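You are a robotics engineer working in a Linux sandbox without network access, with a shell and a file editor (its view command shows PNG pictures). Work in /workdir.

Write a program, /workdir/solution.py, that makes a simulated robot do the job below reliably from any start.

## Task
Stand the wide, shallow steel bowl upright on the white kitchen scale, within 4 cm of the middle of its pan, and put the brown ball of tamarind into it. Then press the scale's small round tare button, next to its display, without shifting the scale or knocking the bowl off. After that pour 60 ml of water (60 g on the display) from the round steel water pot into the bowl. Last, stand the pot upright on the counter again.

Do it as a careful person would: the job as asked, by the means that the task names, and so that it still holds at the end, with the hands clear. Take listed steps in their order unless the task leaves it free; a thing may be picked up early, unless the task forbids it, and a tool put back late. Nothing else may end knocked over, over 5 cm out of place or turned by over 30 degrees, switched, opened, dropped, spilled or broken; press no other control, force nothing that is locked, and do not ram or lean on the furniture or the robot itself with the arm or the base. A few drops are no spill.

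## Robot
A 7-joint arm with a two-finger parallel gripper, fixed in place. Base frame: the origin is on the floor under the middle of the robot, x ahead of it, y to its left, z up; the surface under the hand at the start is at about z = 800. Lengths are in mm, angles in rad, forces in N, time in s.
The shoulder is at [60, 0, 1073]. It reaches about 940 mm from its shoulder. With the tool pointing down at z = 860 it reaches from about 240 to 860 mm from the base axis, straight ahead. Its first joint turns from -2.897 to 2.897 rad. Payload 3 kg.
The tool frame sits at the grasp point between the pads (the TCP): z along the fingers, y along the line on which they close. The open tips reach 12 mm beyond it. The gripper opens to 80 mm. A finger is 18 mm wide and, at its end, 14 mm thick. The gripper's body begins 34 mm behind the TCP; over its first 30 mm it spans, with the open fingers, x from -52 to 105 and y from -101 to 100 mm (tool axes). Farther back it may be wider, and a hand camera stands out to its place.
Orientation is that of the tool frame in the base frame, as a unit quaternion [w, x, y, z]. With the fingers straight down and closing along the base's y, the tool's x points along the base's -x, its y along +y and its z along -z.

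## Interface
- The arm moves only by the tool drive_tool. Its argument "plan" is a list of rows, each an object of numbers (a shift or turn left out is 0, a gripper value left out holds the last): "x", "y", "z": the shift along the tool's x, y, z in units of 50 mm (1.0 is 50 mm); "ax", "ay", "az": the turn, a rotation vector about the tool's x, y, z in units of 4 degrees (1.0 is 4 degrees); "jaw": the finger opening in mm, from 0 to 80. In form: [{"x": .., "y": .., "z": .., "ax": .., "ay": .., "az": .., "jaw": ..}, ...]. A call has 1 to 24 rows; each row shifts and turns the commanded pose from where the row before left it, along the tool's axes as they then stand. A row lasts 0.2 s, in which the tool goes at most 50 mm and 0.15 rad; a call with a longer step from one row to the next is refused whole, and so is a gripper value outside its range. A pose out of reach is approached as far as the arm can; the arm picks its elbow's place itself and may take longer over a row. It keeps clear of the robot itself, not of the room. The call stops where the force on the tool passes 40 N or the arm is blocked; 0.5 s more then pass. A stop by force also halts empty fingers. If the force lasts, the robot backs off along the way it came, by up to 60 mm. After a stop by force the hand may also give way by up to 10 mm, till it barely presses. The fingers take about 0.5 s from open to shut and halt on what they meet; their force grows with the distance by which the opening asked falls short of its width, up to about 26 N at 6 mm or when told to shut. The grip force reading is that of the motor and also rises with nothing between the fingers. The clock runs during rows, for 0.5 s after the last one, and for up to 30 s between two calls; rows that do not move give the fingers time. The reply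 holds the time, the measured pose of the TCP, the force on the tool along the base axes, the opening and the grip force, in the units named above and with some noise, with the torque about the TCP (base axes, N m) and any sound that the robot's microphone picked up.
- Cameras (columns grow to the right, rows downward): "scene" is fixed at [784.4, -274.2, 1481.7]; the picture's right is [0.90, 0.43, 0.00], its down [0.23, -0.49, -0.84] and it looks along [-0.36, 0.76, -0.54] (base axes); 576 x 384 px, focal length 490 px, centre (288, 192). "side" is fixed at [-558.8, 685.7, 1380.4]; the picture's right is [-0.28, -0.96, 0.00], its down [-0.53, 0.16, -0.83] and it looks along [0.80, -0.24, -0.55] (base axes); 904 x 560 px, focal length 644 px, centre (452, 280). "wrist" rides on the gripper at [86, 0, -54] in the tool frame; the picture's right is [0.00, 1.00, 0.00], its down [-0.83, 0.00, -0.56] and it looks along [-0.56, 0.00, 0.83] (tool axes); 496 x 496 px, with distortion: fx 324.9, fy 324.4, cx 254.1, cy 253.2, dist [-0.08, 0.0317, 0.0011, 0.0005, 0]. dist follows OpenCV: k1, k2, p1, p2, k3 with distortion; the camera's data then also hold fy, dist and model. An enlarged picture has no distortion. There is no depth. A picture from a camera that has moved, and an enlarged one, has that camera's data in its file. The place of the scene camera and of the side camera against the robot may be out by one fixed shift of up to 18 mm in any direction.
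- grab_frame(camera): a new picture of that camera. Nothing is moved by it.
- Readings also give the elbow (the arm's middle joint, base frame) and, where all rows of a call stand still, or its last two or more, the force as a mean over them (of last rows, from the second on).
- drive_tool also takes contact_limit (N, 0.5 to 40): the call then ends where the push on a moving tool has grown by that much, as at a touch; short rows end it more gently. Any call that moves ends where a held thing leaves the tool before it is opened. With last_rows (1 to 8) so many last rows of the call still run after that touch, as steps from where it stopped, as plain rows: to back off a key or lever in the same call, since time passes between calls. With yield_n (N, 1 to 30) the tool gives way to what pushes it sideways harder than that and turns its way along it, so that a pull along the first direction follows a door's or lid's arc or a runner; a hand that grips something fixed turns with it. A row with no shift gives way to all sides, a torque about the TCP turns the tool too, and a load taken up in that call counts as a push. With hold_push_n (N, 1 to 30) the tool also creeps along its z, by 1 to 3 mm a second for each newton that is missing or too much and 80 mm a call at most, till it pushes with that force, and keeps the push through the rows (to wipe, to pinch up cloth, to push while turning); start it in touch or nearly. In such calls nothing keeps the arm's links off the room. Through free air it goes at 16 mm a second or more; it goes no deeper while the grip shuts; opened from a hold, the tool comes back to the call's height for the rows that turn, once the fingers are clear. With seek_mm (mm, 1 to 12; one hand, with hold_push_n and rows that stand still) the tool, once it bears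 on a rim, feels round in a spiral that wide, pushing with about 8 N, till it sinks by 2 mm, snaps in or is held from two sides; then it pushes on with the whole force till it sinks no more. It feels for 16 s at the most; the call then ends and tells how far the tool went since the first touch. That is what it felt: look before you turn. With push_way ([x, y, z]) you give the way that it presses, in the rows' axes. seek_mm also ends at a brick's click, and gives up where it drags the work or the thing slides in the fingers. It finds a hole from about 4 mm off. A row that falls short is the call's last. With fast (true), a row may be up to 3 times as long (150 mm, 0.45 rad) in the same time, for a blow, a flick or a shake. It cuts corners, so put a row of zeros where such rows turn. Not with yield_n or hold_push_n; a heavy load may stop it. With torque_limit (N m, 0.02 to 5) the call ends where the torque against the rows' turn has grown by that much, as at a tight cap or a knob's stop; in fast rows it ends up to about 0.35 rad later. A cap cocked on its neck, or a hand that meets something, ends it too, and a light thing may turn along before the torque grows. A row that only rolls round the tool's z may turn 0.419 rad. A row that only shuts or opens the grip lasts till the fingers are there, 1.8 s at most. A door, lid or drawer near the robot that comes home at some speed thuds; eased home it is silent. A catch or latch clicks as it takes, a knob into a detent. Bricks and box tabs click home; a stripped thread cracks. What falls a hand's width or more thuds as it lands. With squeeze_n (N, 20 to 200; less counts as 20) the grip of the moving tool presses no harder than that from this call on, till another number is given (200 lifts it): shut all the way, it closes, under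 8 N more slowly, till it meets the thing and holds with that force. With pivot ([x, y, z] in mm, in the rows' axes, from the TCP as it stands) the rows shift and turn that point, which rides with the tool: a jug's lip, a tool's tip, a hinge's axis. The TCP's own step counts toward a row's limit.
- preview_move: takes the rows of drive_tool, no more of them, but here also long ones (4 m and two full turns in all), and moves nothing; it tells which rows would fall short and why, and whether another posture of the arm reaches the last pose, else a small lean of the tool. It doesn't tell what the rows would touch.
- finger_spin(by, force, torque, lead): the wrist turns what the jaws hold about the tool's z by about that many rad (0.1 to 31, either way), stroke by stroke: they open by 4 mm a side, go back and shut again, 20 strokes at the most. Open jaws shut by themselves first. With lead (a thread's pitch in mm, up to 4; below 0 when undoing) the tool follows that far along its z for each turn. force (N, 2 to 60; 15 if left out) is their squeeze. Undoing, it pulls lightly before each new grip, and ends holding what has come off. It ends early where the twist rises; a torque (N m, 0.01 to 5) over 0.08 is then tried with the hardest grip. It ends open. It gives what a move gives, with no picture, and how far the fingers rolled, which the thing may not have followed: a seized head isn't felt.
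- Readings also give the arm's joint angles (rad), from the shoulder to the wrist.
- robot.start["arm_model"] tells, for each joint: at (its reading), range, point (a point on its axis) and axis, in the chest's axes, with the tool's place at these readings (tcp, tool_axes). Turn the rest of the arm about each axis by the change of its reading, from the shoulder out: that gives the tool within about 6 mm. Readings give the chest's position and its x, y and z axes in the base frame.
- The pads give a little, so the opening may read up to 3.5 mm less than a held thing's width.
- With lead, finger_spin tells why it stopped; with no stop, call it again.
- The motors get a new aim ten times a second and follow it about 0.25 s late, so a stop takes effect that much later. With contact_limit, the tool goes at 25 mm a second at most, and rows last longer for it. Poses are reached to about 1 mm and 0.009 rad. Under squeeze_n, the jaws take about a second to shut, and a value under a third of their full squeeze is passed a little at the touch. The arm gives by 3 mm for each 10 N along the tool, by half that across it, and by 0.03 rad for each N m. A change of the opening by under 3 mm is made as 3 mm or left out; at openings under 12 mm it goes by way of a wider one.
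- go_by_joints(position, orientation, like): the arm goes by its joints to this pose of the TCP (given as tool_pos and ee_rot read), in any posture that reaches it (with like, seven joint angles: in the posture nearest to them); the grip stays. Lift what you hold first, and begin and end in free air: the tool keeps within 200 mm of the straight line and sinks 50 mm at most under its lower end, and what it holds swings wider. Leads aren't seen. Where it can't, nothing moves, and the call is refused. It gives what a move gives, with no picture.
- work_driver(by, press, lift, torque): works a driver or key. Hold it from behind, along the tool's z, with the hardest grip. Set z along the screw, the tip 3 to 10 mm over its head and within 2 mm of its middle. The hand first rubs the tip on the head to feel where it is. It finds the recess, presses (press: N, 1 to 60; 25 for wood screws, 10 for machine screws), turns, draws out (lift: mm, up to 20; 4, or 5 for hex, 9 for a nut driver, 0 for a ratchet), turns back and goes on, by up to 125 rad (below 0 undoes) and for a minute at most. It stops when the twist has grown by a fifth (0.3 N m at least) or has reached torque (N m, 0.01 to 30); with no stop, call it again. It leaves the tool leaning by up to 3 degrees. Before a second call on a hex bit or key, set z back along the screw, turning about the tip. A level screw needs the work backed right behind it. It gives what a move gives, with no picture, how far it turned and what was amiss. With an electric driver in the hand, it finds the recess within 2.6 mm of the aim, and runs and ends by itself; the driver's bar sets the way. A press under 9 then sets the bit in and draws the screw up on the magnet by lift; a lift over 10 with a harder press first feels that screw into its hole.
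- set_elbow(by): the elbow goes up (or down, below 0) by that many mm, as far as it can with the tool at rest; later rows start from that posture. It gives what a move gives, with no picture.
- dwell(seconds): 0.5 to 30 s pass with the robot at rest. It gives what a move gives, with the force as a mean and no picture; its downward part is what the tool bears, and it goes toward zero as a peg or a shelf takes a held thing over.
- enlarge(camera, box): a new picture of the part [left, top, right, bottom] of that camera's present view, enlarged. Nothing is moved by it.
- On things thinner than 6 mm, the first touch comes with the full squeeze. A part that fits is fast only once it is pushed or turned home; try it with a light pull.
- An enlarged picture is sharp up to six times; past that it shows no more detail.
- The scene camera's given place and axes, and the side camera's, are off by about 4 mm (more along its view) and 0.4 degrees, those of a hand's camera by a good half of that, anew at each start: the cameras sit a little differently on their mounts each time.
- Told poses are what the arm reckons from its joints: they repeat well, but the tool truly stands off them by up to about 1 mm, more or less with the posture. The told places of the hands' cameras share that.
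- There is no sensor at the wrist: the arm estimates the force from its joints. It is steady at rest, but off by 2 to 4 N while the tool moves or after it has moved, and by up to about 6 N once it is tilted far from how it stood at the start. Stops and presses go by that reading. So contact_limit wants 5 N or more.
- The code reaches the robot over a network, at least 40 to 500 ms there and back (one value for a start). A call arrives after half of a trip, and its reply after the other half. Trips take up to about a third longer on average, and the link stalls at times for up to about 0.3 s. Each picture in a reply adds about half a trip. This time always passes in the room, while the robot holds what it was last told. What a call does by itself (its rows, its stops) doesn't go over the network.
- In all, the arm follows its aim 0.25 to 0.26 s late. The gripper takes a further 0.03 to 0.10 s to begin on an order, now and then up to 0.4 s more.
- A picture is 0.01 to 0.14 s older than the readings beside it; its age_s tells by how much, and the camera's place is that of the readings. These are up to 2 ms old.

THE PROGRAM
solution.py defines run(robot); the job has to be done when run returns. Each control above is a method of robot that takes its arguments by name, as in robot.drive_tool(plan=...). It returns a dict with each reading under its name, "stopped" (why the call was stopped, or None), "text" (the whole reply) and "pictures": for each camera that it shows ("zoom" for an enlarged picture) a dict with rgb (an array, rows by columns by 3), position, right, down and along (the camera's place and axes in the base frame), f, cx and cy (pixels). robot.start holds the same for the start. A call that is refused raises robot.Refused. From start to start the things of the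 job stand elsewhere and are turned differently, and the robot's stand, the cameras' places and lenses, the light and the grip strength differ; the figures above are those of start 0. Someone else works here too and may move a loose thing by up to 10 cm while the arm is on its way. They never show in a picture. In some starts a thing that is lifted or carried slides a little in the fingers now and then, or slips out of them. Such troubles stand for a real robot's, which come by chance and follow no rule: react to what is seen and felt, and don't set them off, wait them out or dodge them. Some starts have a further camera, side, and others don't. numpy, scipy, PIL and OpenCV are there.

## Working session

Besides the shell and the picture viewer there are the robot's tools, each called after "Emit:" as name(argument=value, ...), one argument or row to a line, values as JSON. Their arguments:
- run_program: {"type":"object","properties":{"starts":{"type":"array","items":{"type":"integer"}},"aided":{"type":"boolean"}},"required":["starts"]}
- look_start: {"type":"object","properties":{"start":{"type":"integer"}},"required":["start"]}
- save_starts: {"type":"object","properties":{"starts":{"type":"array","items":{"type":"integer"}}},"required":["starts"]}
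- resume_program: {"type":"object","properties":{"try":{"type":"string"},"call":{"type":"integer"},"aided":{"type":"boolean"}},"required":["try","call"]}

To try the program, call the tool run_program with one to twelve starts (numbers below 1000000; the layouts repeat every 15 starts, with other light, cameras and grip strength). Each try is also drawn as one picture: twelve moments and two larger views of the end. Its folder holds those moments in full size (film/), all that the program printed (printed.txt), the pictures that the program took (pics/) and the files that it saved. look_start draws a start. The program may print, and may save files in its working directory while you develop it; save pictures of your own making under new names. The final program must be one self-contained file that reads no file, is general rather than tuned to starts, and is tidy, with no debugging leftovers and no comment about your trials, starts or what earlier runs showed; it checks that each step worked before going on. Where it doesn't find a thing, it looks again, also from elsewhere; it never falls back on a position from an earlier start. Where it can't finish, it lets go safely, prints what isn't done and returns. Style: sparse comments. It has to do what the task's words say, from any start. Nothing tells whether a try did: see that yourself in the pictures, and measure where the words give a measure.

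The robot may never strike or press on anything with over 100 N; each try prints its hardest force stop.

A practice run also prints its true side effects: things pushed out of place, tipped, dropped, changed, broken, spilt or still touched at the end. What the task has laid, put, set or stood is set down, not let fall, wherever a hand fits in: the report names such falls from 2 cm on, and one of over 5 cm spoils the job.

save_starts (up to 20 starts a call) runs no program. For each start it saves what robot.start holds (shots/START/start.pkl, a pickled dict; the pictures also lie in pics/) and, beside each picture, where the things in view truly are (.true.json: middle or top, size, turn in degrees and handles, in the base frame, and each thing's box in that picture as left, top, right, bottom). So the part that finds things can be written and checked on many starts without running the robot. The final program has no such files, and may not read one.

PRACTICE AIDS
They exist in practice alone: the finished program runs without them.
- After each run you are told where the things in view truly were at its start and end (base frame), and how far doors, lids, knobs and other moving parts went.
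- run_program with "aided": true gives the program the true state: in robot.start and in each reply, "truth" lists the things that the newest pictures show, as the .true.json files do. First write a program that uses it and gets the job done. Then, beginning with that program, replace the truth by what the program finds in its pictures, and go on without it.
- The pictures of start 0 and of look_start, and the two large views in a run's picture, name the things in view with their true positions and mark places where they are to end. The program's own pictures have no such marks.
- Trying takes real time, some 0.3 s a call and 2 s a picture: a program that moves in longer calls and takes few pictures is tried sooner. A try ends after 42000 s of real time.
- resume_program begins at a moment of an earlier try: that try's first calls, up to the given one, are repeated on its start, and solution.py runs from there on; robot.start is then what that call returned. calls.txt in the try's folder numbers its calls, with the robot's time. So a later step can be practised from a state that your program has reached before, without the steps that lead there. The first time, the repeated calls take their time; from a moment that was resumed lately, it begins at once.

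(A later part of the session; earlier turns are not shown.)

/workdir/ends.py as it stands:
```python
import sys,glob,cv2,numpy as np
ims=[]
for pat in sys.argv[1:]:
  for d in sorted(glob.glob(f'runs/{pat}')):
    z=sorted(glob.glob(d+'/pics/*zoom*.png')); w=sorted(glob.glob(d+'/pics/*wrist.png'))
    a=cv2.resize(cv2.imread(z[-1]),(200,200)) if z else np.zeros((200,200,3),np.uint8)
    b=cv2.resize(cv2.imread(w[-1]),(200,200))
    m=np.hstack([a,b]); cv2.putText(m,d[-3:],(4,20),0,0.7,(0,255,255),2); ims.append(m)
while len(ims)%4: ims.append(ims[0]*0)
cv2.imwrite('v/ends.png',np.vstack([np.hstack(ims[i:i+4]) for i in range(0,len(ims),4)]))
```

Emit:
run_program(
  starts=[212,213,214,215,216,217,218,219,220,221,222,223],
)

```text
start 212: the program ran to its end; ended at 208 s after 185 calls; force stops 0; side effects: none; picture: runs/042_start212/film.png
truly, at the start (base frame, mm): steel small bowl middle [140.0, 637.0, 829.0], turned 25.0 degrees; kitchen scale pan top [314.0, 526.0, 818.0], turned -45.0 degrees; tamarind pulp middle [302.0, 717.0, 812.0], turned 140.0 degrees; kitchen scale tare button middle [279.0, 414.0, 819.0], slid to -0.0 (shut 0.0, open 2.0); steel water pot middle [487.0, 390.0, 854.0], turned -9.0 degrees; granite counter top [382.0, 594.0, 800.0], turned -45.0 degrees; kitchen scale middle [301.0, 513.0, 809.0], turned -45.0 degrees
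truly, at the end (base frame, mm): steel small bowl middle [315.0, 530.0, 847.0], turned 2.0 degrees; kitchen scale pan top [314.0, 526.0, 818.0], turned -45.0 degrees; tamarind pulp middle [314.0, 531.0, 834.0], turned 133.0 degrees; kitchen scale tare button middle [279.0, 414.0, 819.0], slid to -0.0 (shut 0.0, open 2.0); steel water pot middle [483.0, 396.0, 854.0], turned 4.0 degrees; granite counter top [382.0, 594.0, 800.0], turned -45.0 degrees; kitchen scale middle [301.0, 513.0, 809.0], turned -45.0 degrees; garlic middle [563.0, 492.0, 816.0], turned -45.0 degrees; sink side top drawer middle [220.0, 580.0, 614.0], slid to 0.0 (shut 0.0, open 368.0)
truly, parts that move: kitchen scale tare button slides from 0 (shut) to 2 (open) mm: -0 at the start, -0 to 1.6 on the way, -0 at the end; sink side top drawer slides from 0 (shut) to 368 (open) mm: 0 at the start, 0 to 0 on the way, 0 at the end; sink side middle drawer slides from 0 (shut) to 368 (open) mm: 0 at the start, 0 to 0 on the way, 0 at the end; purifier switch turns from 0 (shut) to 30 (open) degrees: 0 at the start, 0 to 0 on the way, 0 at the end

start 213: the program ran to its end; ended at 198 s after 162 calls; force stops 0; side effects: none; picture: runs/042_start213/film.png
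truly, at the start (base frame, mm): steel small bowl middle [261.0, 334.0, 829.0], turned -52.0 degrees; kitchen scale pan top [422.0, 230.0, 818.0], turned -46.0 degrees; tamarind pulp middle [429.0, 693.0, 812.0], turned 114.0 degrees; kitchen scale tare button middle [386.0, 118.0, 819.0], slid to -0.0 (shut 0.0, open 2.0); steel water pot middle [714.0, 121.0, 854.0], turned -37.0 degrees; granite counter top [523.0, 311.0, 800.0], turned -45.0 degrees; kitchen scale middle [409.0, 217.0, 809.0], turned -46.0 degrees; garlic middle [699.0, 249.0, 816.0], turned -45.0 degrees
truly, at the end (base frame, mm): steel small bowl middle [414.0, 229.0, 847.0], turned -72.0 degrees; kitchen scale pan top [422.0, 230.0, 818.0], turned -46.0 degrees; tamarind pulp middle [423.0, 228.0, 834.0], turned 92.0 degrees; kitchen scale tare button middle [386.0, 118.0, 819.0], slid to -0.0 (shut 0.0, open 2.0); steel water pot middle [716.0, 118.0, 854.0], turned -35.0 degrees; granite counter top [523.0, 311.0, 800.0], turned -45.0 degrees; kitchen scale middle [409.0, 217.0, 809.0], turned -46.0 degrees; garlic middle [699.0, 249.0, 816.0], turned -45.0 degrees; sink side top drawer middle [361.0, 298.0, 614.0], slid to 0.0 (shut 0.0, open 368.0)
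truly, parts that move: kitchen scale tare button slides from 0 (shut) to 2 (open) mm: -0 at the start, -0 to 1.5 on the way, -0 at the end; sink side top drawer slides from 0 (shut) to 368 (open) mm: 0 at the start, 0 to 0 on the way, 0 at the end; sink side middle drawer slides from 0 (shut) to 368 (open) mm: 0 at the start, 0 to 0 on the way, 0 at the end; purifier switch turns from 0 (shut) to 30 (open) degrees: 0 at the start, 0 to 0 on the way, 0 at the end; purifier tap turns from 0 (shut) to 90 (open) degrees: 0 at the start, 0 to 0 on the way, 0 at the end

start 214: the program ran to its end; ended at 251 s after 193 calls; force stops 1, the hardest at 40 N; side effects: none; picture: runs/042_start214/film.png
truly, at the start (base frame, mm): steel small bowl middle [133.0, 599.0, 829.0], turned -67.0 degrees; kitchen scale pan top [338.0, 498.0, 818.0], turned -12.0 degrees; tamarind pulp middle [283.0, 742.0, 812.0], turned 61.0 degrees; kitchen scale tare button middle [370.0, 384.0, 819.0], slid to -0.0 (shut 0.0, open 2.0); steel water pot middle [476.0, 26.0, 854.0], turned -80.0 degrees; granite counter top [382.0, 523.0, 800.0], turned -45.0 degrees; kitchen scale middle [334.0, 480.0, 809.0], turned -12.0 degrees
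truly, at the end (base frame, mm): steel small bowl middle [345.0, 500.0, 847.0], turned -100.0 degrees; kitchen scale pan top [338.0, 498.0, 818.0], turned -12.0 degrees; tamarind pulp middle [345.0, 502.0, 834.0], turned 51.0 degrees; kitchen scale tare button middle [370.0, 384.0, 819.0], slid to -0.0 (shut 0.0, open 2.0); steel water pot middle [475.0, 27.0, 854.0], turned -85.0 degrees; granite counter top [382.0, 523.0, 800.0], turned -45.0 degrees; kitchen scale middle [334.0, 480.0, 809.0], turned -12.0 degrees; garlic middle [600.0, 419.0, 816.0], turned -45.0 degrees
truly, parts that move: kitchen scale tare button slides from 0 (shut) to 2 (open) mm: -0 at the start, -0 to 1.7 on the way, -0 at the end; purifier switch turns from 0 (shut) to 30 (open) degrees: 0 at the start, 0 to 0 on the way, 0 at the end; big burner knob turns from 0 (shut) to 180 (open) degrees: 0 at the start, 0 to 0 on the way, 0 at the end; stove side top drawer slides from 0 (shut) to 368 (open) mm: 0 at the start, 0 to 0 on the way, 0 at the end

start 215: the program ran to its end; ended at 275 s after 205 calls; force stops 0; side effects: none; picture: runs/042_start215/film.png
truly, at the start (base frame, mm): steel small bowl middle [192.0, 607.0, 829.0], turned -155.0 degrees; kitchen scale pan top [388.0, 486.0, 818.0], turned -45.0 degrees; tamarind pulp middle [139.0, 850.0, 812.0], turned -162.0 degrees; kitchen scale tare button middle [354.0, 373.0, 819.0], slid to -0.0 (shut 0.0, open 2.0); steel water pot middle [643.0, 187.0, 854.0], turned 91.0 degrees; granite counter top [417.0, 559.0, 800.0], turned -45.0 degrees; kitchen scale middle [375.0, 473.0, 809.0], turned -45.0 degrees
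truly, at the end (base frame, mm): steel small bowl middle [382.0, 483.0, 847.0], turned -168.0 degrees; kitchen scale pan top [388.0, 486.0, 818.0], turned -45.0 degrees; tamarind pulp middle [382.0, 485.0, 834.0], turned 165.0 degrees; kitchen scale tare button middle [354.0, 373.0, 819.0], slid to -0.0 (shut 0.0, open 2.0); steel water pot middle [644.0, 189.0, 854.0], turned 95.0 degrees; granite counter top [417.0, 559.0, 800.0], turned -45.0 degrees; kitchen scale middle [375.0, 473.0, 809.0], turned -45.0 degrees; garlic middle [637.0, 452.0, 816.0], turned -45.0 degrees; sink side top drawer middle [255.0, 545.0, 614.0], slid to 0.0 (shut 0.0, open 368.0)
truly, parts that move: kitchen scale tare button slides from 0 (shut) to 2 (open) mm: -0 at the start, -0 to 1.6 on the way, -0 at the end; sink side top drawer slides from 0 (shut) to 368 (open) mm: 0 at the start, 0 to 0 on the way, 0 at the end; sink side middle drawer slides from 0 (shut) to 368 (open) mm: 0 at the start, 0 to 0 on the way, 0 at the end; big burner knob turns from 0 (shut) to 180 (open) degrees: 0 at the start, 0 to 0 on the way, 0 at the end; stove side top drawer slides from 0 (shut) to 368 (open) mm: 0 at the start, 0 to 0 on the way, 0 at the end

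start 216: the program ran to its end; ended at 216 s after 165 calls; force stops 0; side effects: none; picture: runs/042_start216/film.png
truly, at the start (base frame, mm): steel small bowl middle [497.0, 411.0, 829.0], turned -153.0 degrees; kitchen scale pan top [585.0, 174.0, 818.0], turned -74.0 degrees; tamarind pulp middle [495.0, 557.0, 812.0], turned 165.0 degrees; kitchen scale tare button middle [501.0, 92.0, 819.0], slid to -0.0 (shut 0.0, open 2.0); steel water pot middle [504.0, -194.0, 854.0], turned -51.0 degrees; granite counter top [640.0, 150.0, 800.0], turned -90.0 degrees; kitchen scale middle [568.0, 169.0, 809.0], turned -74.0 degrees
truly, at the end (base frame, mm): steel small bowl middle [593.0, 178.0, 847.0], turned -169.0 degrees; kitchen scale pan top [585.0, 174.0, 818.0], turned -73.0 degrees; tamarind pulp middle [595.0, 182.0, 834.0], turned 134.0 degrees; kitchen scale tare button middle [501.0, 92.0, 819.0], slid to -0.0 (shut 0.0, open 2.0); steel water pot middle [498.0, -192.0, 854.0], turned -48.0 degrees; granite counter top [640.0, 150.0, 800.0], turned -90.0 degrees; kitchen scale middle [568.0, 169.0, 809.0], turned -73.0 degrees; garlic middle [720.0, -17.0, 816.0], turned -90.0 degrees; sink side top drawer middle [516.0, 255.0, 614.0], slid to 0.0 (shut 0.0, open 368.0)
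truly, parts that move: kitchen scale tare button slides from 0 (shut) to 2 (open) mm: -0 at the start, -0 to 1.3 on the way, -0 at the end; sink side top drawer slides from 0 (shut) to 368 (open) mm: 0 at the start, 0 to 0 on the way, 0 at the end; sink side middle drawer slides from 0 (shut) to 368 (open) mm: 0 at the start, 0 to 0 on the way, 0 at the end; stove side top drawer slides from 0 (shut) to 368 (open) mm: 0 at the start, 0 to 0 on the way, 0 at the end; big burner knob turns from 0 (shut) to 180 (open) degrees: 0 at the start, 0 to 0 on the way, 0 at the end

start 217: the program ran to its end; ended at 247 s after 190 calls; force stops 0; side effects: none; picture: runs/042_start217/film.png
truly, at the start (base frame, mm): steel small bowl middle [114.0, 443.0, 829.0], turned -127.0 degrees; kitchen scale pan top [333.0, 518.0, 818.0], turned 0.0 degrees; tamarind pulp middle [-4.0, 840.0, 812.0], turned 170.0 degrees; kitchen scale tare button middle [388.0, 414.0, 819.0], slid to -0.0 (shut 0.0, open 2.0); steel water pot middle [701.0, 322.0, 854.0], turned 17.0 degrees; granite counter top [350.0, 590.0, 800.0], turned 0.0 degrees; kitchen scale middle [333.0, 500.0, 809.0], turned 0.0 degrees
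truly, at the end (base frame, mm): steel small bowl middle [336.0, 527.0, 847.0], turned -160.0 degrees; kitchen scale pan top [333.0, 518.0, 818.0], turned 0.0 degrees; tamarind pulp middle [339.0, 532.0, 834.0], turned 134.0 degrees; kitchen scale tare button middle [388.0, 414.0, 819.0], slid to -0.0 (shut 0.0, open 2.0); steel water pot middle [699.0, 325.0, 854.0], turned 21.0 degrees; granite counter top [350.0, 590.0, 800.0], turned 0.0 degrees; kitchen scale middle [333.0, 500.0, 809.0], turned 0.0 degrees; garlic middle [533.0, 670.0, 816.0], turned 0.0 degrees; sink side top drawer middle [245.0, 466.0, 614.0], slid to 0.0 (shut 0.0, open 368.0)
truly, parts that move: kitchen scale tare button slides from 0 (shut) to 2 (open) mm: -0 at the start, -0 to 1.6 on the way, -0 at the end; sink side top drawer slides from 0 (shut) to 368 (open) mm: 0 at the start, 0 to 0 on the way, 0 at the end; sink side middle drawer slides from 0 (shut) to 368 (open) mm: 0 at the start, 0 to 0 on the way, 0 at the end; purifier switch turns from 0 (shut) to 30 (open) degrees: 0 at the start, 0 to 0 on the way, 0 at the end; stove side top drawer slides from 0 (shut) to 368 (open) mm: 0 at the start, 0 to 0 on the way, 0 at the end

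start 218: the program ran to its end; ended at 270 s after 217 calls; force stops 0; side effects: none; picture: runs/042_start218/film.png
truly, at the start (base frame, mm): steel small bowl middle [491.0, -161.0, 829.0], turned 38.0 degrees; kitchen scale pan top [401.0, -358.0, 818.0], turned -118.0 degrees; tamarind pulp middle [681.0, -176.0, 812.0], turned -168.0 degrees; kitchen scale tare button middle [283.0, -357.0, 819.0], slid to -0.0 (shut 0.0, open 2.0); steel water pot middle [158.0, -260.0, 854.0], turned 137.0 degrees; granite counter top [453.0, -382.0, 800.0], turned -135.0 degrees; kitchen scale middle [385.0, -349.0, 809.0], turned -118.0 degrees
truly, at the end (base frame, mm): steel small bowl middle [405.0, -351.0, 847.0], turned 16.0 degrees; kitchen scale pan top [401.0, -358.0, 818.0], turned -118.0 degrees; tamarind pulp middle [407.0, -349.0, 834.0], turned 164.0 degrees; kitchen scale tare button middle [283.0, -357.0, 819.0], slid to -0.0 (shut 0.0, open 2.0); steel water pot middle [165.0, -262.0, 854.0], turned 133.0 degrees; granite counter top [453.0, -382.0, 800.0], turned -135.0 degrees; kitchen scale middle [385.0, -349.0, 809.0], turned -118.0 degrees; garlic middle [384.0, -596.0, 816.0], turned -135.0 degrees; sink side top drawer middle [439.0, -220.0, 614.0], slid to 0.0 (shut 0.0, open 368.0)
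truly, parts that move: kitchen scale tare button slides from 0 (shut) to 2 (open) mm: -0 at the start, -0 to 1.6 on the way, -0 at the end; sink side top drawer slides from 0 (shut) to 368 (open) mm: 0 at the start, 0 to 0 on the way, 0 at the end; sink side middle drawer slides from 0 (shut) to 368 (open) mm: 0 at the start, 0 to 0 on the way, 0 at the end

start 219: the program ran to its end; ended at 283 s after 190 calls; force stops 0; side effects: none; picture: runs/042_start219/film.png
truly, at the start (base frame, mm): steel small bowl middle [134.0, 637.0, 829.0], turned 146.0 degrees; kitchen scale pan top [364.0, 545.0, 818.0], turned -64.0 degrees; tamarind pulp middle [91.0, 760.0, 812.0], turned 84.0 degrees; kitchen scale tare button middle [295.0, 450.0, 819.0], slid to -0.0 (shut 0.0, open 2.0); steel water pot middle [525.0, 291.0, 854.0], turned -42.0 degrees; granite counter top [417.0, 559.0, 800.0], turned -45.0 degrees; kitchen scale middle [348.0, 537.0, 809.0], turned -64.0 degrees
truly, at the end (base frame, mm): steel small bowl middle [357.0, 550.0, 847.0], turned 118.0 degrees; kitchen scale pan top [364.0, 545.0, 818.0], turned -64.0 degrees; tamarind pulp middle [360.0, 548.0, 834.0], turned 60.0 degrees; kitchen scale tare button middle [295.0, 450.0, 819.0], slid to -0.0 (shut 0.0, open 2.0); steel water pot middle [523.0, 291.0, 854.0], turned -40.0 degrees; granite counter top [417.0, 559.0, 800.0], turned -45.0 degrees; kitchen scale middle [348.0, 537.0, 809.0], turned -64.0 degrees; garlic middle [593.0, 496.0, 816.0], turned -45.0 degrees
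truly, parts that move: kitchen scale tare button slides from 0 (shut) to 2 (open) mm: -0 at the start, -0 to 1.6 on the way, -0 at the end; sink side top drawer slides from 0 (shut) to 368 (open) mm: 0 at the start, 0 to 0 on the way, 0 at the end

start 220: the program ran to its end; ended at 299 s after 198 calls; force stops 0; side effects: none; picture: runs/042_start220/film.png
truly, at the start (base frame, mm): steel small bowl middle [173.0, 463.0, 829.0], turned 38.0 degrees; kitchen scale pan top [403.0, 586.0, 818.0], turned 7.0 degrees; tamarind pulp middle [-17.0, 833.0, 812.0], turned -34.0 degrees; kitchen scale tare button middle [470.0, 490.0, 819.0], slid to -0.0 (shut 0.0, open 2.0); steel water pot middle [709.0, 509.0, 854.0], turned 56.0 degrees; granite counter top [400.0, 640.0, 800.0], turned 0.0 degrees; kitchen scale middle [405.0, 568.0, 809.0], turned 7.0 degrees
truly, at the end (base frame, mm): steel small bowl middle [407.0, 582.0, 847.0], turned 27.0 degrees; kitchen scale pan top [403.0, 586.0, 818.0], turned 7.0 degrees; tamarind pulp middle [399.0, 576.0, 834.0], turned -58.0 degrees; kitchen scale tare button middle [470.0, 490.0, 819.0], slid to -0.0 (shut 0.0, open 2.0); steel water pot middle [707.0, 509.0, 854.0], turned 61.0 degrees; granite counter top [400.0, 640.0, 800.0], turned 0.0 degrees; kitchen scale middle [405.0, 568.0, 809.0], turned 7.0 degrees; garlic middle [568.0, 720.0, 816.0], turned 0.0 degrees; sink side top drawer middle [295.0, 516.0, 614.0], slid to 0.0 (shut 0.0, open 368.0)
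truly, parts that move: kitchen scale tare button slides from 0 (shut) to 2 (open) mm: -0 at the start, -0 to 2 on the way, -0 at the end; sink side top drawer slides from 0 (shut) to 368 (open) mm: 0 at the start, 0 to 0 on the way, 0 at the end; sink side middle drawer slides from 0 (shut) to 368 (open) mm: 0 at the start, 0 to 0 on the way, 0 at the end; purifier switch turns from 0 (shut) to 30 (open) degrees: 0 at the start, 0 to 0 on the way, 0 at the end; purifier tap turns from 0 (shut) to 90 (open) degrees: 0 at the start, 0 to 0 on the way, 0 at the end; stove side top drawer slides from 0 (shut) to 368 (open) mm: 0 at the start, 0 to 0 on the way, 0 at the end

start 221: the program ran to its end; ended at 266 s after 179 calls; force stops 0; side effects: none; picture: runs/042_start221/film.png
truly, at the start (base frame, mm): steel small bowl middle [356.0, 279.0, 829.0], turned 20.0 degrees; kitchen scale pan top [565.0, 211.0, 818.0], turned -45.0 degrees; tamarind pulp middle [414.0, 661.0, 812.0], turned -86.0 degrees; kitchen scale tare button middle [530.0, 99.0, 819.0], slid to -0.0 (shut 0.0, open 2.0); steel water pot middle [870.0, 59.0, 854.0], turned 30.0 degrees; granite counter top [594.0, 240.0, 800.0], turned -45.0 degrees; kitchen scale middle [552.0, 199.0, 809.0], turned -45.0 degrees
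truly, at the end (base frame, mm): steel small bowl middle [568.0, 216.0, 847.0], turned -1.0 degrees; kitchen scale pan top [565.0, 211.0, 818.0], turned -45.0 degrees; tamarind pulp middle [564.0, 219.0, 834.0], turned -122.0 degrees; kitchen scale tare button middle [530.0, 99.0, 819.0], slid to -0.0 (shut 0.0, open 2.0); steel water pot middle [868.0, 60.0, 854.0], turned 31.0 degrees; granite counter top [594.0, 240.0, 800.0], turned -45.0 degrees; kitchen scale middle [552.0, 199.0, 809.0], turned -45.0 degrees; garlic middle [814.0, 177.0, 816.0], turned -45.0 degrees; sink side top drawer middle [432.0, 227.0, 614.0], slid to 0.0 (shut 0.0, open 368.0)
truly, parts that move: kitchen scale tare button slides from 0 (shut) to 2 (open) mm: -0 at the start, -0 to 1.7 on the way, -0 at the end; sink side top drawer slides from 0 (shut) to 368 (open) mm: 0 at the start, 0 to 0 on the way, 0 at the end; sink side middle drawer slides from 0 (shut) to 368 (open) mm: 0 at the start, 0 to 0 on the way, 0 at the end; purifier switch turns from 0 (shut) to 30 (open) degrees: 0 at the start, 0 to 0 on the way, 0 at the end; sink tap turns from 0 (shut) to 90 (open) degrees: 0 at the start, 0 to 0 on the way, 0 at the end

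start 222: the program ran to its end; ended at 226 s after 162 calls; force stops 0; side effects: none; picture: runs/042_start222/film.png
truly, at the start (base frame, mm): steel small bowl middle [110.0, 590.0, 829.0], turned -60.0 degrees; kitchen scale pan top [335.0, 532.0, 818.0], turned -32.0 degrees; tamarind pulp middle [314.0, 730.0, 812.0], turned 153.0 degrees; kitchen scale tare button middle [327.0, 414.0, 819.0], slid to -0.0 (shut 0.0, open 2.0); steel water pot middle [487.0, 361.0, 854.0], turned 43.0 degrees; granite counter top [382.0, 523.0, 800.0], turned -45.0 degrees; kitchen scale middle [325.0, 516.0, 809.0], turned -32.0 degrees
truly, at the end (base frame, mm): steel small bowl middle [336.0, 533.0, 847.0], turned -85.0 degrees; kitchen scale pan top [335.0, 532.0, 818.0], turned -32.0 degrees; tamarind pulp middle [339.0, 538.0, 834.0], turned 144.0 degrees; kitchen scale tare button middle [327.0, 414.0, 819.0], slid to -0.0 (shut 0.0, open 2.0); steel water pot middle [486.0, 368.0, 854.0], turned 48.0 degrees; granite counter top [382.0, 523.0, 800.0], turned -45.0 degrees; kitchen scale middle [325.0, 516.0, 809.0], turned -32.0 degrees; garlic middle [561.0, 420.0, 816.0], turned -45.0 degrees
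truly, parts that move: kitchen scale tare button slides from 0 (shut) to 2 (open) mm: -0 at the start, -0 to 1.7 on the way, -0 at the end; purifier switch turns from 0 (shut) to 30 (open) degrees: 0 at the start, 0 to 0 on the way, 0 at the end

start 223: the program ran to its end; ended at 220 s after 179 calls; force stops 0; side effects: none; picture: runs/042_start223/film.png
truly, at the start (base frame, mm): steel small bowl middle [78.0, 583.0, 829.0], turned -129.0 degrees; kitchen scale pan top [364.0, 538.0, 818.0], turned -41.0 degrees; tamarind pulp middle [76.0, 811.0, 812.0], turned -23.0 degrees; kitchen scale tare button middle [337.0, 424.0, 819.0], slid to -0.0 (shut 0.0, open 2.0); steel water pot middle [525.0, 123.0, 854.0], turned -20.0 degrees; granite counter top [382.0, 523.0, 800.0], turned -45.0 degrees; kitchen scale middle [352.0, 525.0, 809.0], turned -41.0 degrees
truly, at the end (base frame, mm): steel small bowl middle [354.0, 538.0, 847.0], turned -168.0 degrees; kitchen scale pan top [364.0, 538.0, 818.0], turned -41.0 degrees; tamarind pulp middle [357.0, 538.0, 834.0], turned -54.0 degrees; kitchen scale tare button middle [337.0, 424.0, 819.0], slid to -0.0 (shut 0.0, open 2.0); steel water pot middle [522.0, 123.0, 854.0], turned -20.0 degrees; granite counter top [382.0, 523.0, 800.0], turned -45.0 degrees; kitchen scale middle [352.0, 525.0, 809.0], turned -41.0 degrees; garlic middle [561.0, 458.0, 816.0], turned -45.0 degrees; sink side top drawer middle [220.0, 510.0, 614.0], slid to 0.0 (shut 0.0, open 368.0)
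truly, parts that move: kitchen scale tare button slides from 0 (shut) to 2 (open) mm: -0 at the start, -0 to 1.3 on the way, -0 at the end; sink side top drawer slides from 0 (shut) to 368 (open) mm: 0 at the start, 0 to 0 on the way, 0 at the end; sink side middle drawer slides from 0 (shut) to 368 (open) mm: 0 at the start, 0 to 0 on the way, 0 at the end; big burner knob turns from 0 (shut) to 180 (open) degrees: 0 at the start, 0 to 0 on the way, 0 at the end
```

```bash
cd /workdir; cmp solution.py runs/042_start223/solution.py && cmp solution.py final.py && echo same; for d in runs/042_*; do echo "$d printed: $(wc -c < $d/printed.txt)"; done; python3 ends.py '042_*'
```

```text
same
runs/042_start212 printed: 0
runs/042_start213 printed: 0
runs/042_start214 printed: 0
runs/042_start215 printed: 0
runs/042_start216 printed: 0
runs/042_start217 printed: 0
runs/042_start218 printed: 0
runs/042_start219 printed: 0
runs/042_start220 printed: 0
runs/042_start221 printed: 0
runs/042_start222 printed: 0
runs/042_start223 printed: 0
```

View /workdir/v/ends.png

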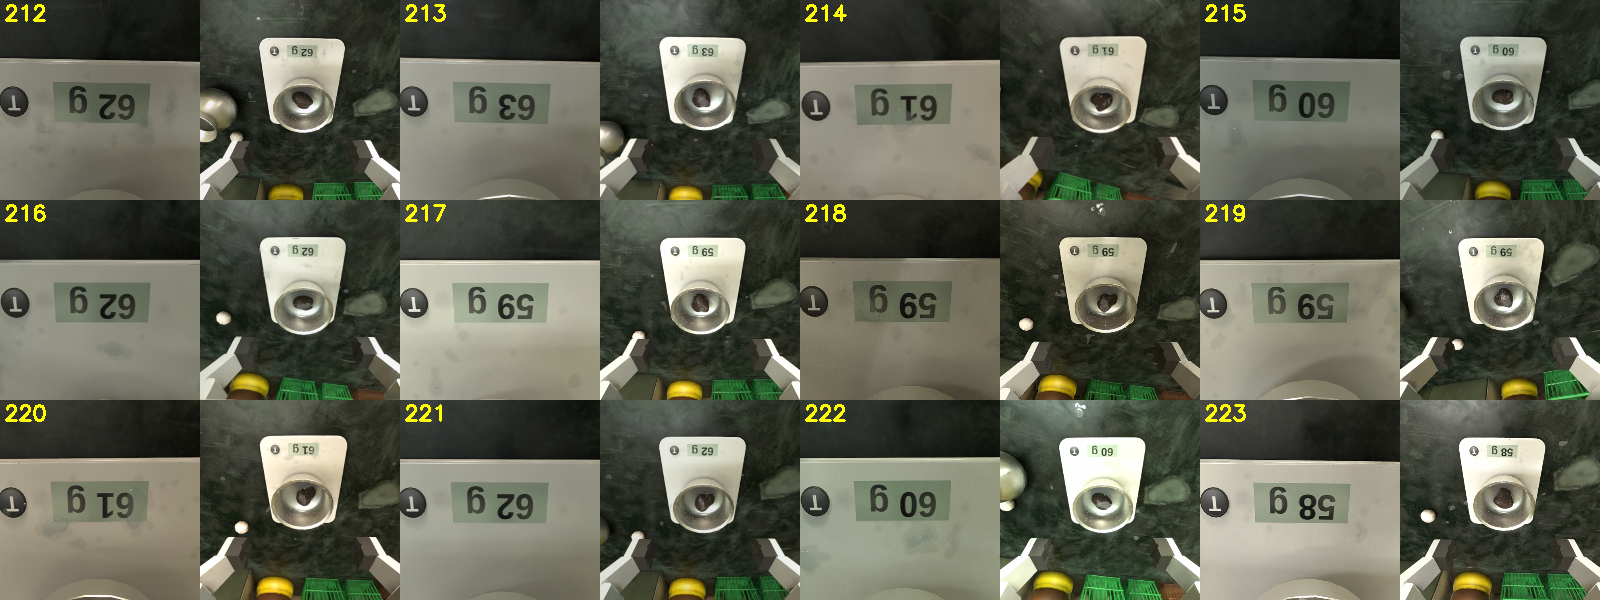

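```bash
cd /workdir; grep -ciE "stop|force" runs/042_start214/calls.txt runs/034_start208/calls.txt; awk '{print $4,$5,$6,$7}' runs/042_start214/calls.txt | sort | uniq -c; ls runs/042_start214/film; sed -n 95,135p runs/042_start214/calls.txt | tr '\n' ';'
```

```text
runs/042_start214/calls.txt:0
runs/034_start208/calls.txt:0
    100 drive_tool   
     25 dwell   
     33 enlarge   
     35 grab_frame   
00_0s.png
01_10s.png
02_31s.png
03_42s.png
04_59s.png
05_80s.png
06_101s.png
07_120s.png
08_146s.png
09_171s.png
10_216s.png
11_251s.png
95 123.9 s drive_tool;96 125.8 s drive_tool;97 126.7 s drive_tool;98 128.5 s drive_tool;99 128.7 s grab_frame;100 129.2 s enlarge;101 132.5 s drive_tool;102 132.7 s grab_frame;103 134.2 s drive_tool;104 134.3 s grab_frame;105 136.7 s drive_tool;106 137.8 s drive_tool;107 140.4 s drive_tool;108 146.1 s drive_tool;109 151.6 s drive_tool;110 152.4 s drive_tool;111 152.6 s grab_frame;112 152.8 s grab_frame;113 153.0 s grab_frame;114 154.4 s drive_tool;115 158.3 s drive_tool;116 160.2 s drive_tool;117 160.3 s enlarge;118 161.7 s drive_tool;119 161.8 s enlarge;120 163.2 s drive_tool;121 163.4 s enlarge;122 164.7 s drive_tool;123 164.9 s enlarge;124 166.2 s drive_tool;125 166.4 s enlarge;126 167.8 s drive_tool;127 167.9 s enlarge;128 169.3 s drive_tool;129 169.4 s enlarge;130 170.8 s drive_tool;131 170.9 s enlarge;132 175.7 s drive_tool;133 175.9 s enlarge;134 177.6 s dwell;135 178.8 s dwell;
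```

View /workdir/runs/042_start214/film.png

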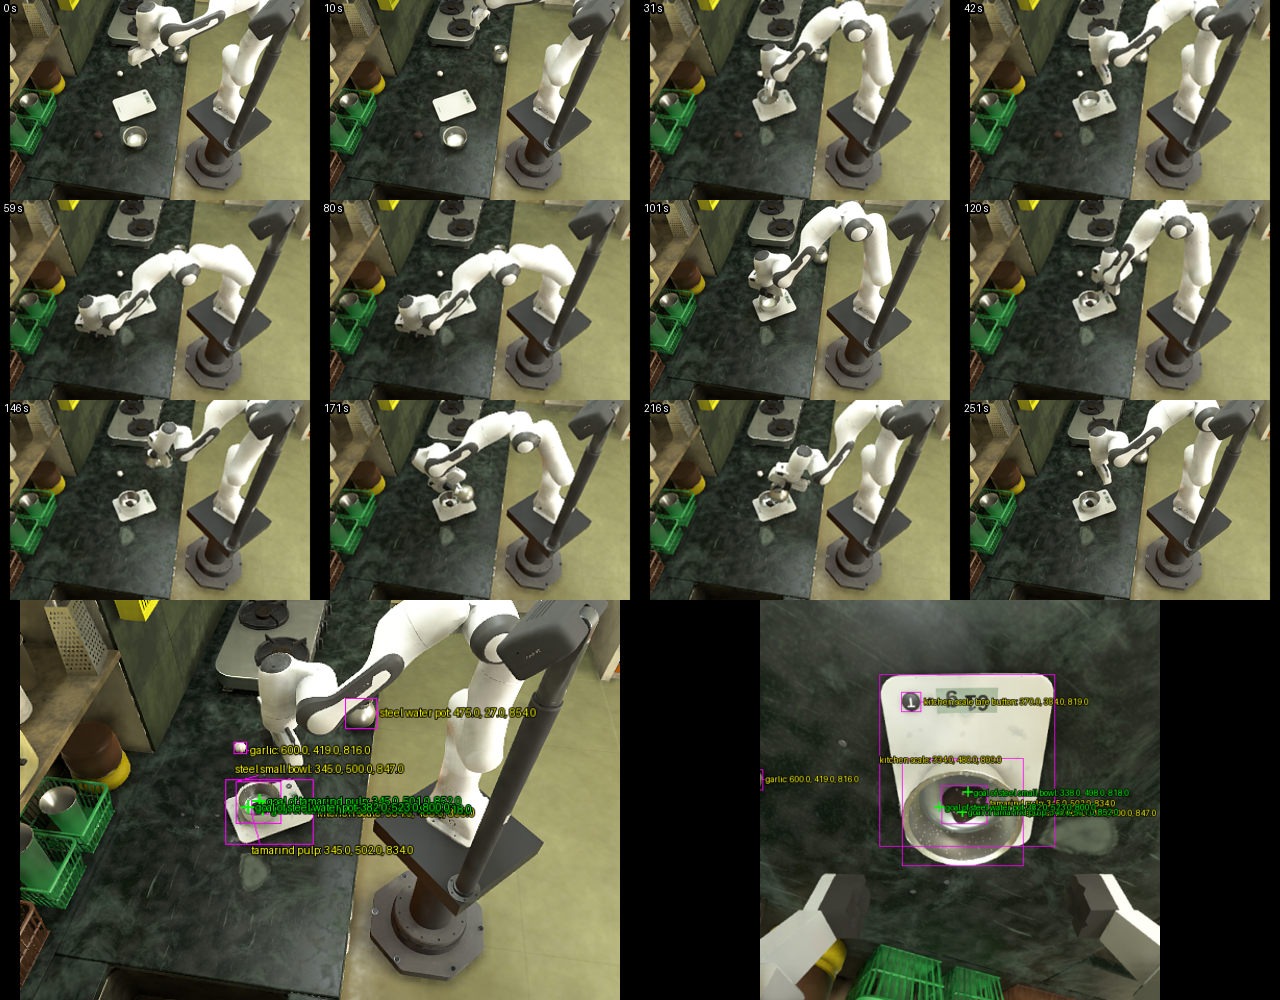

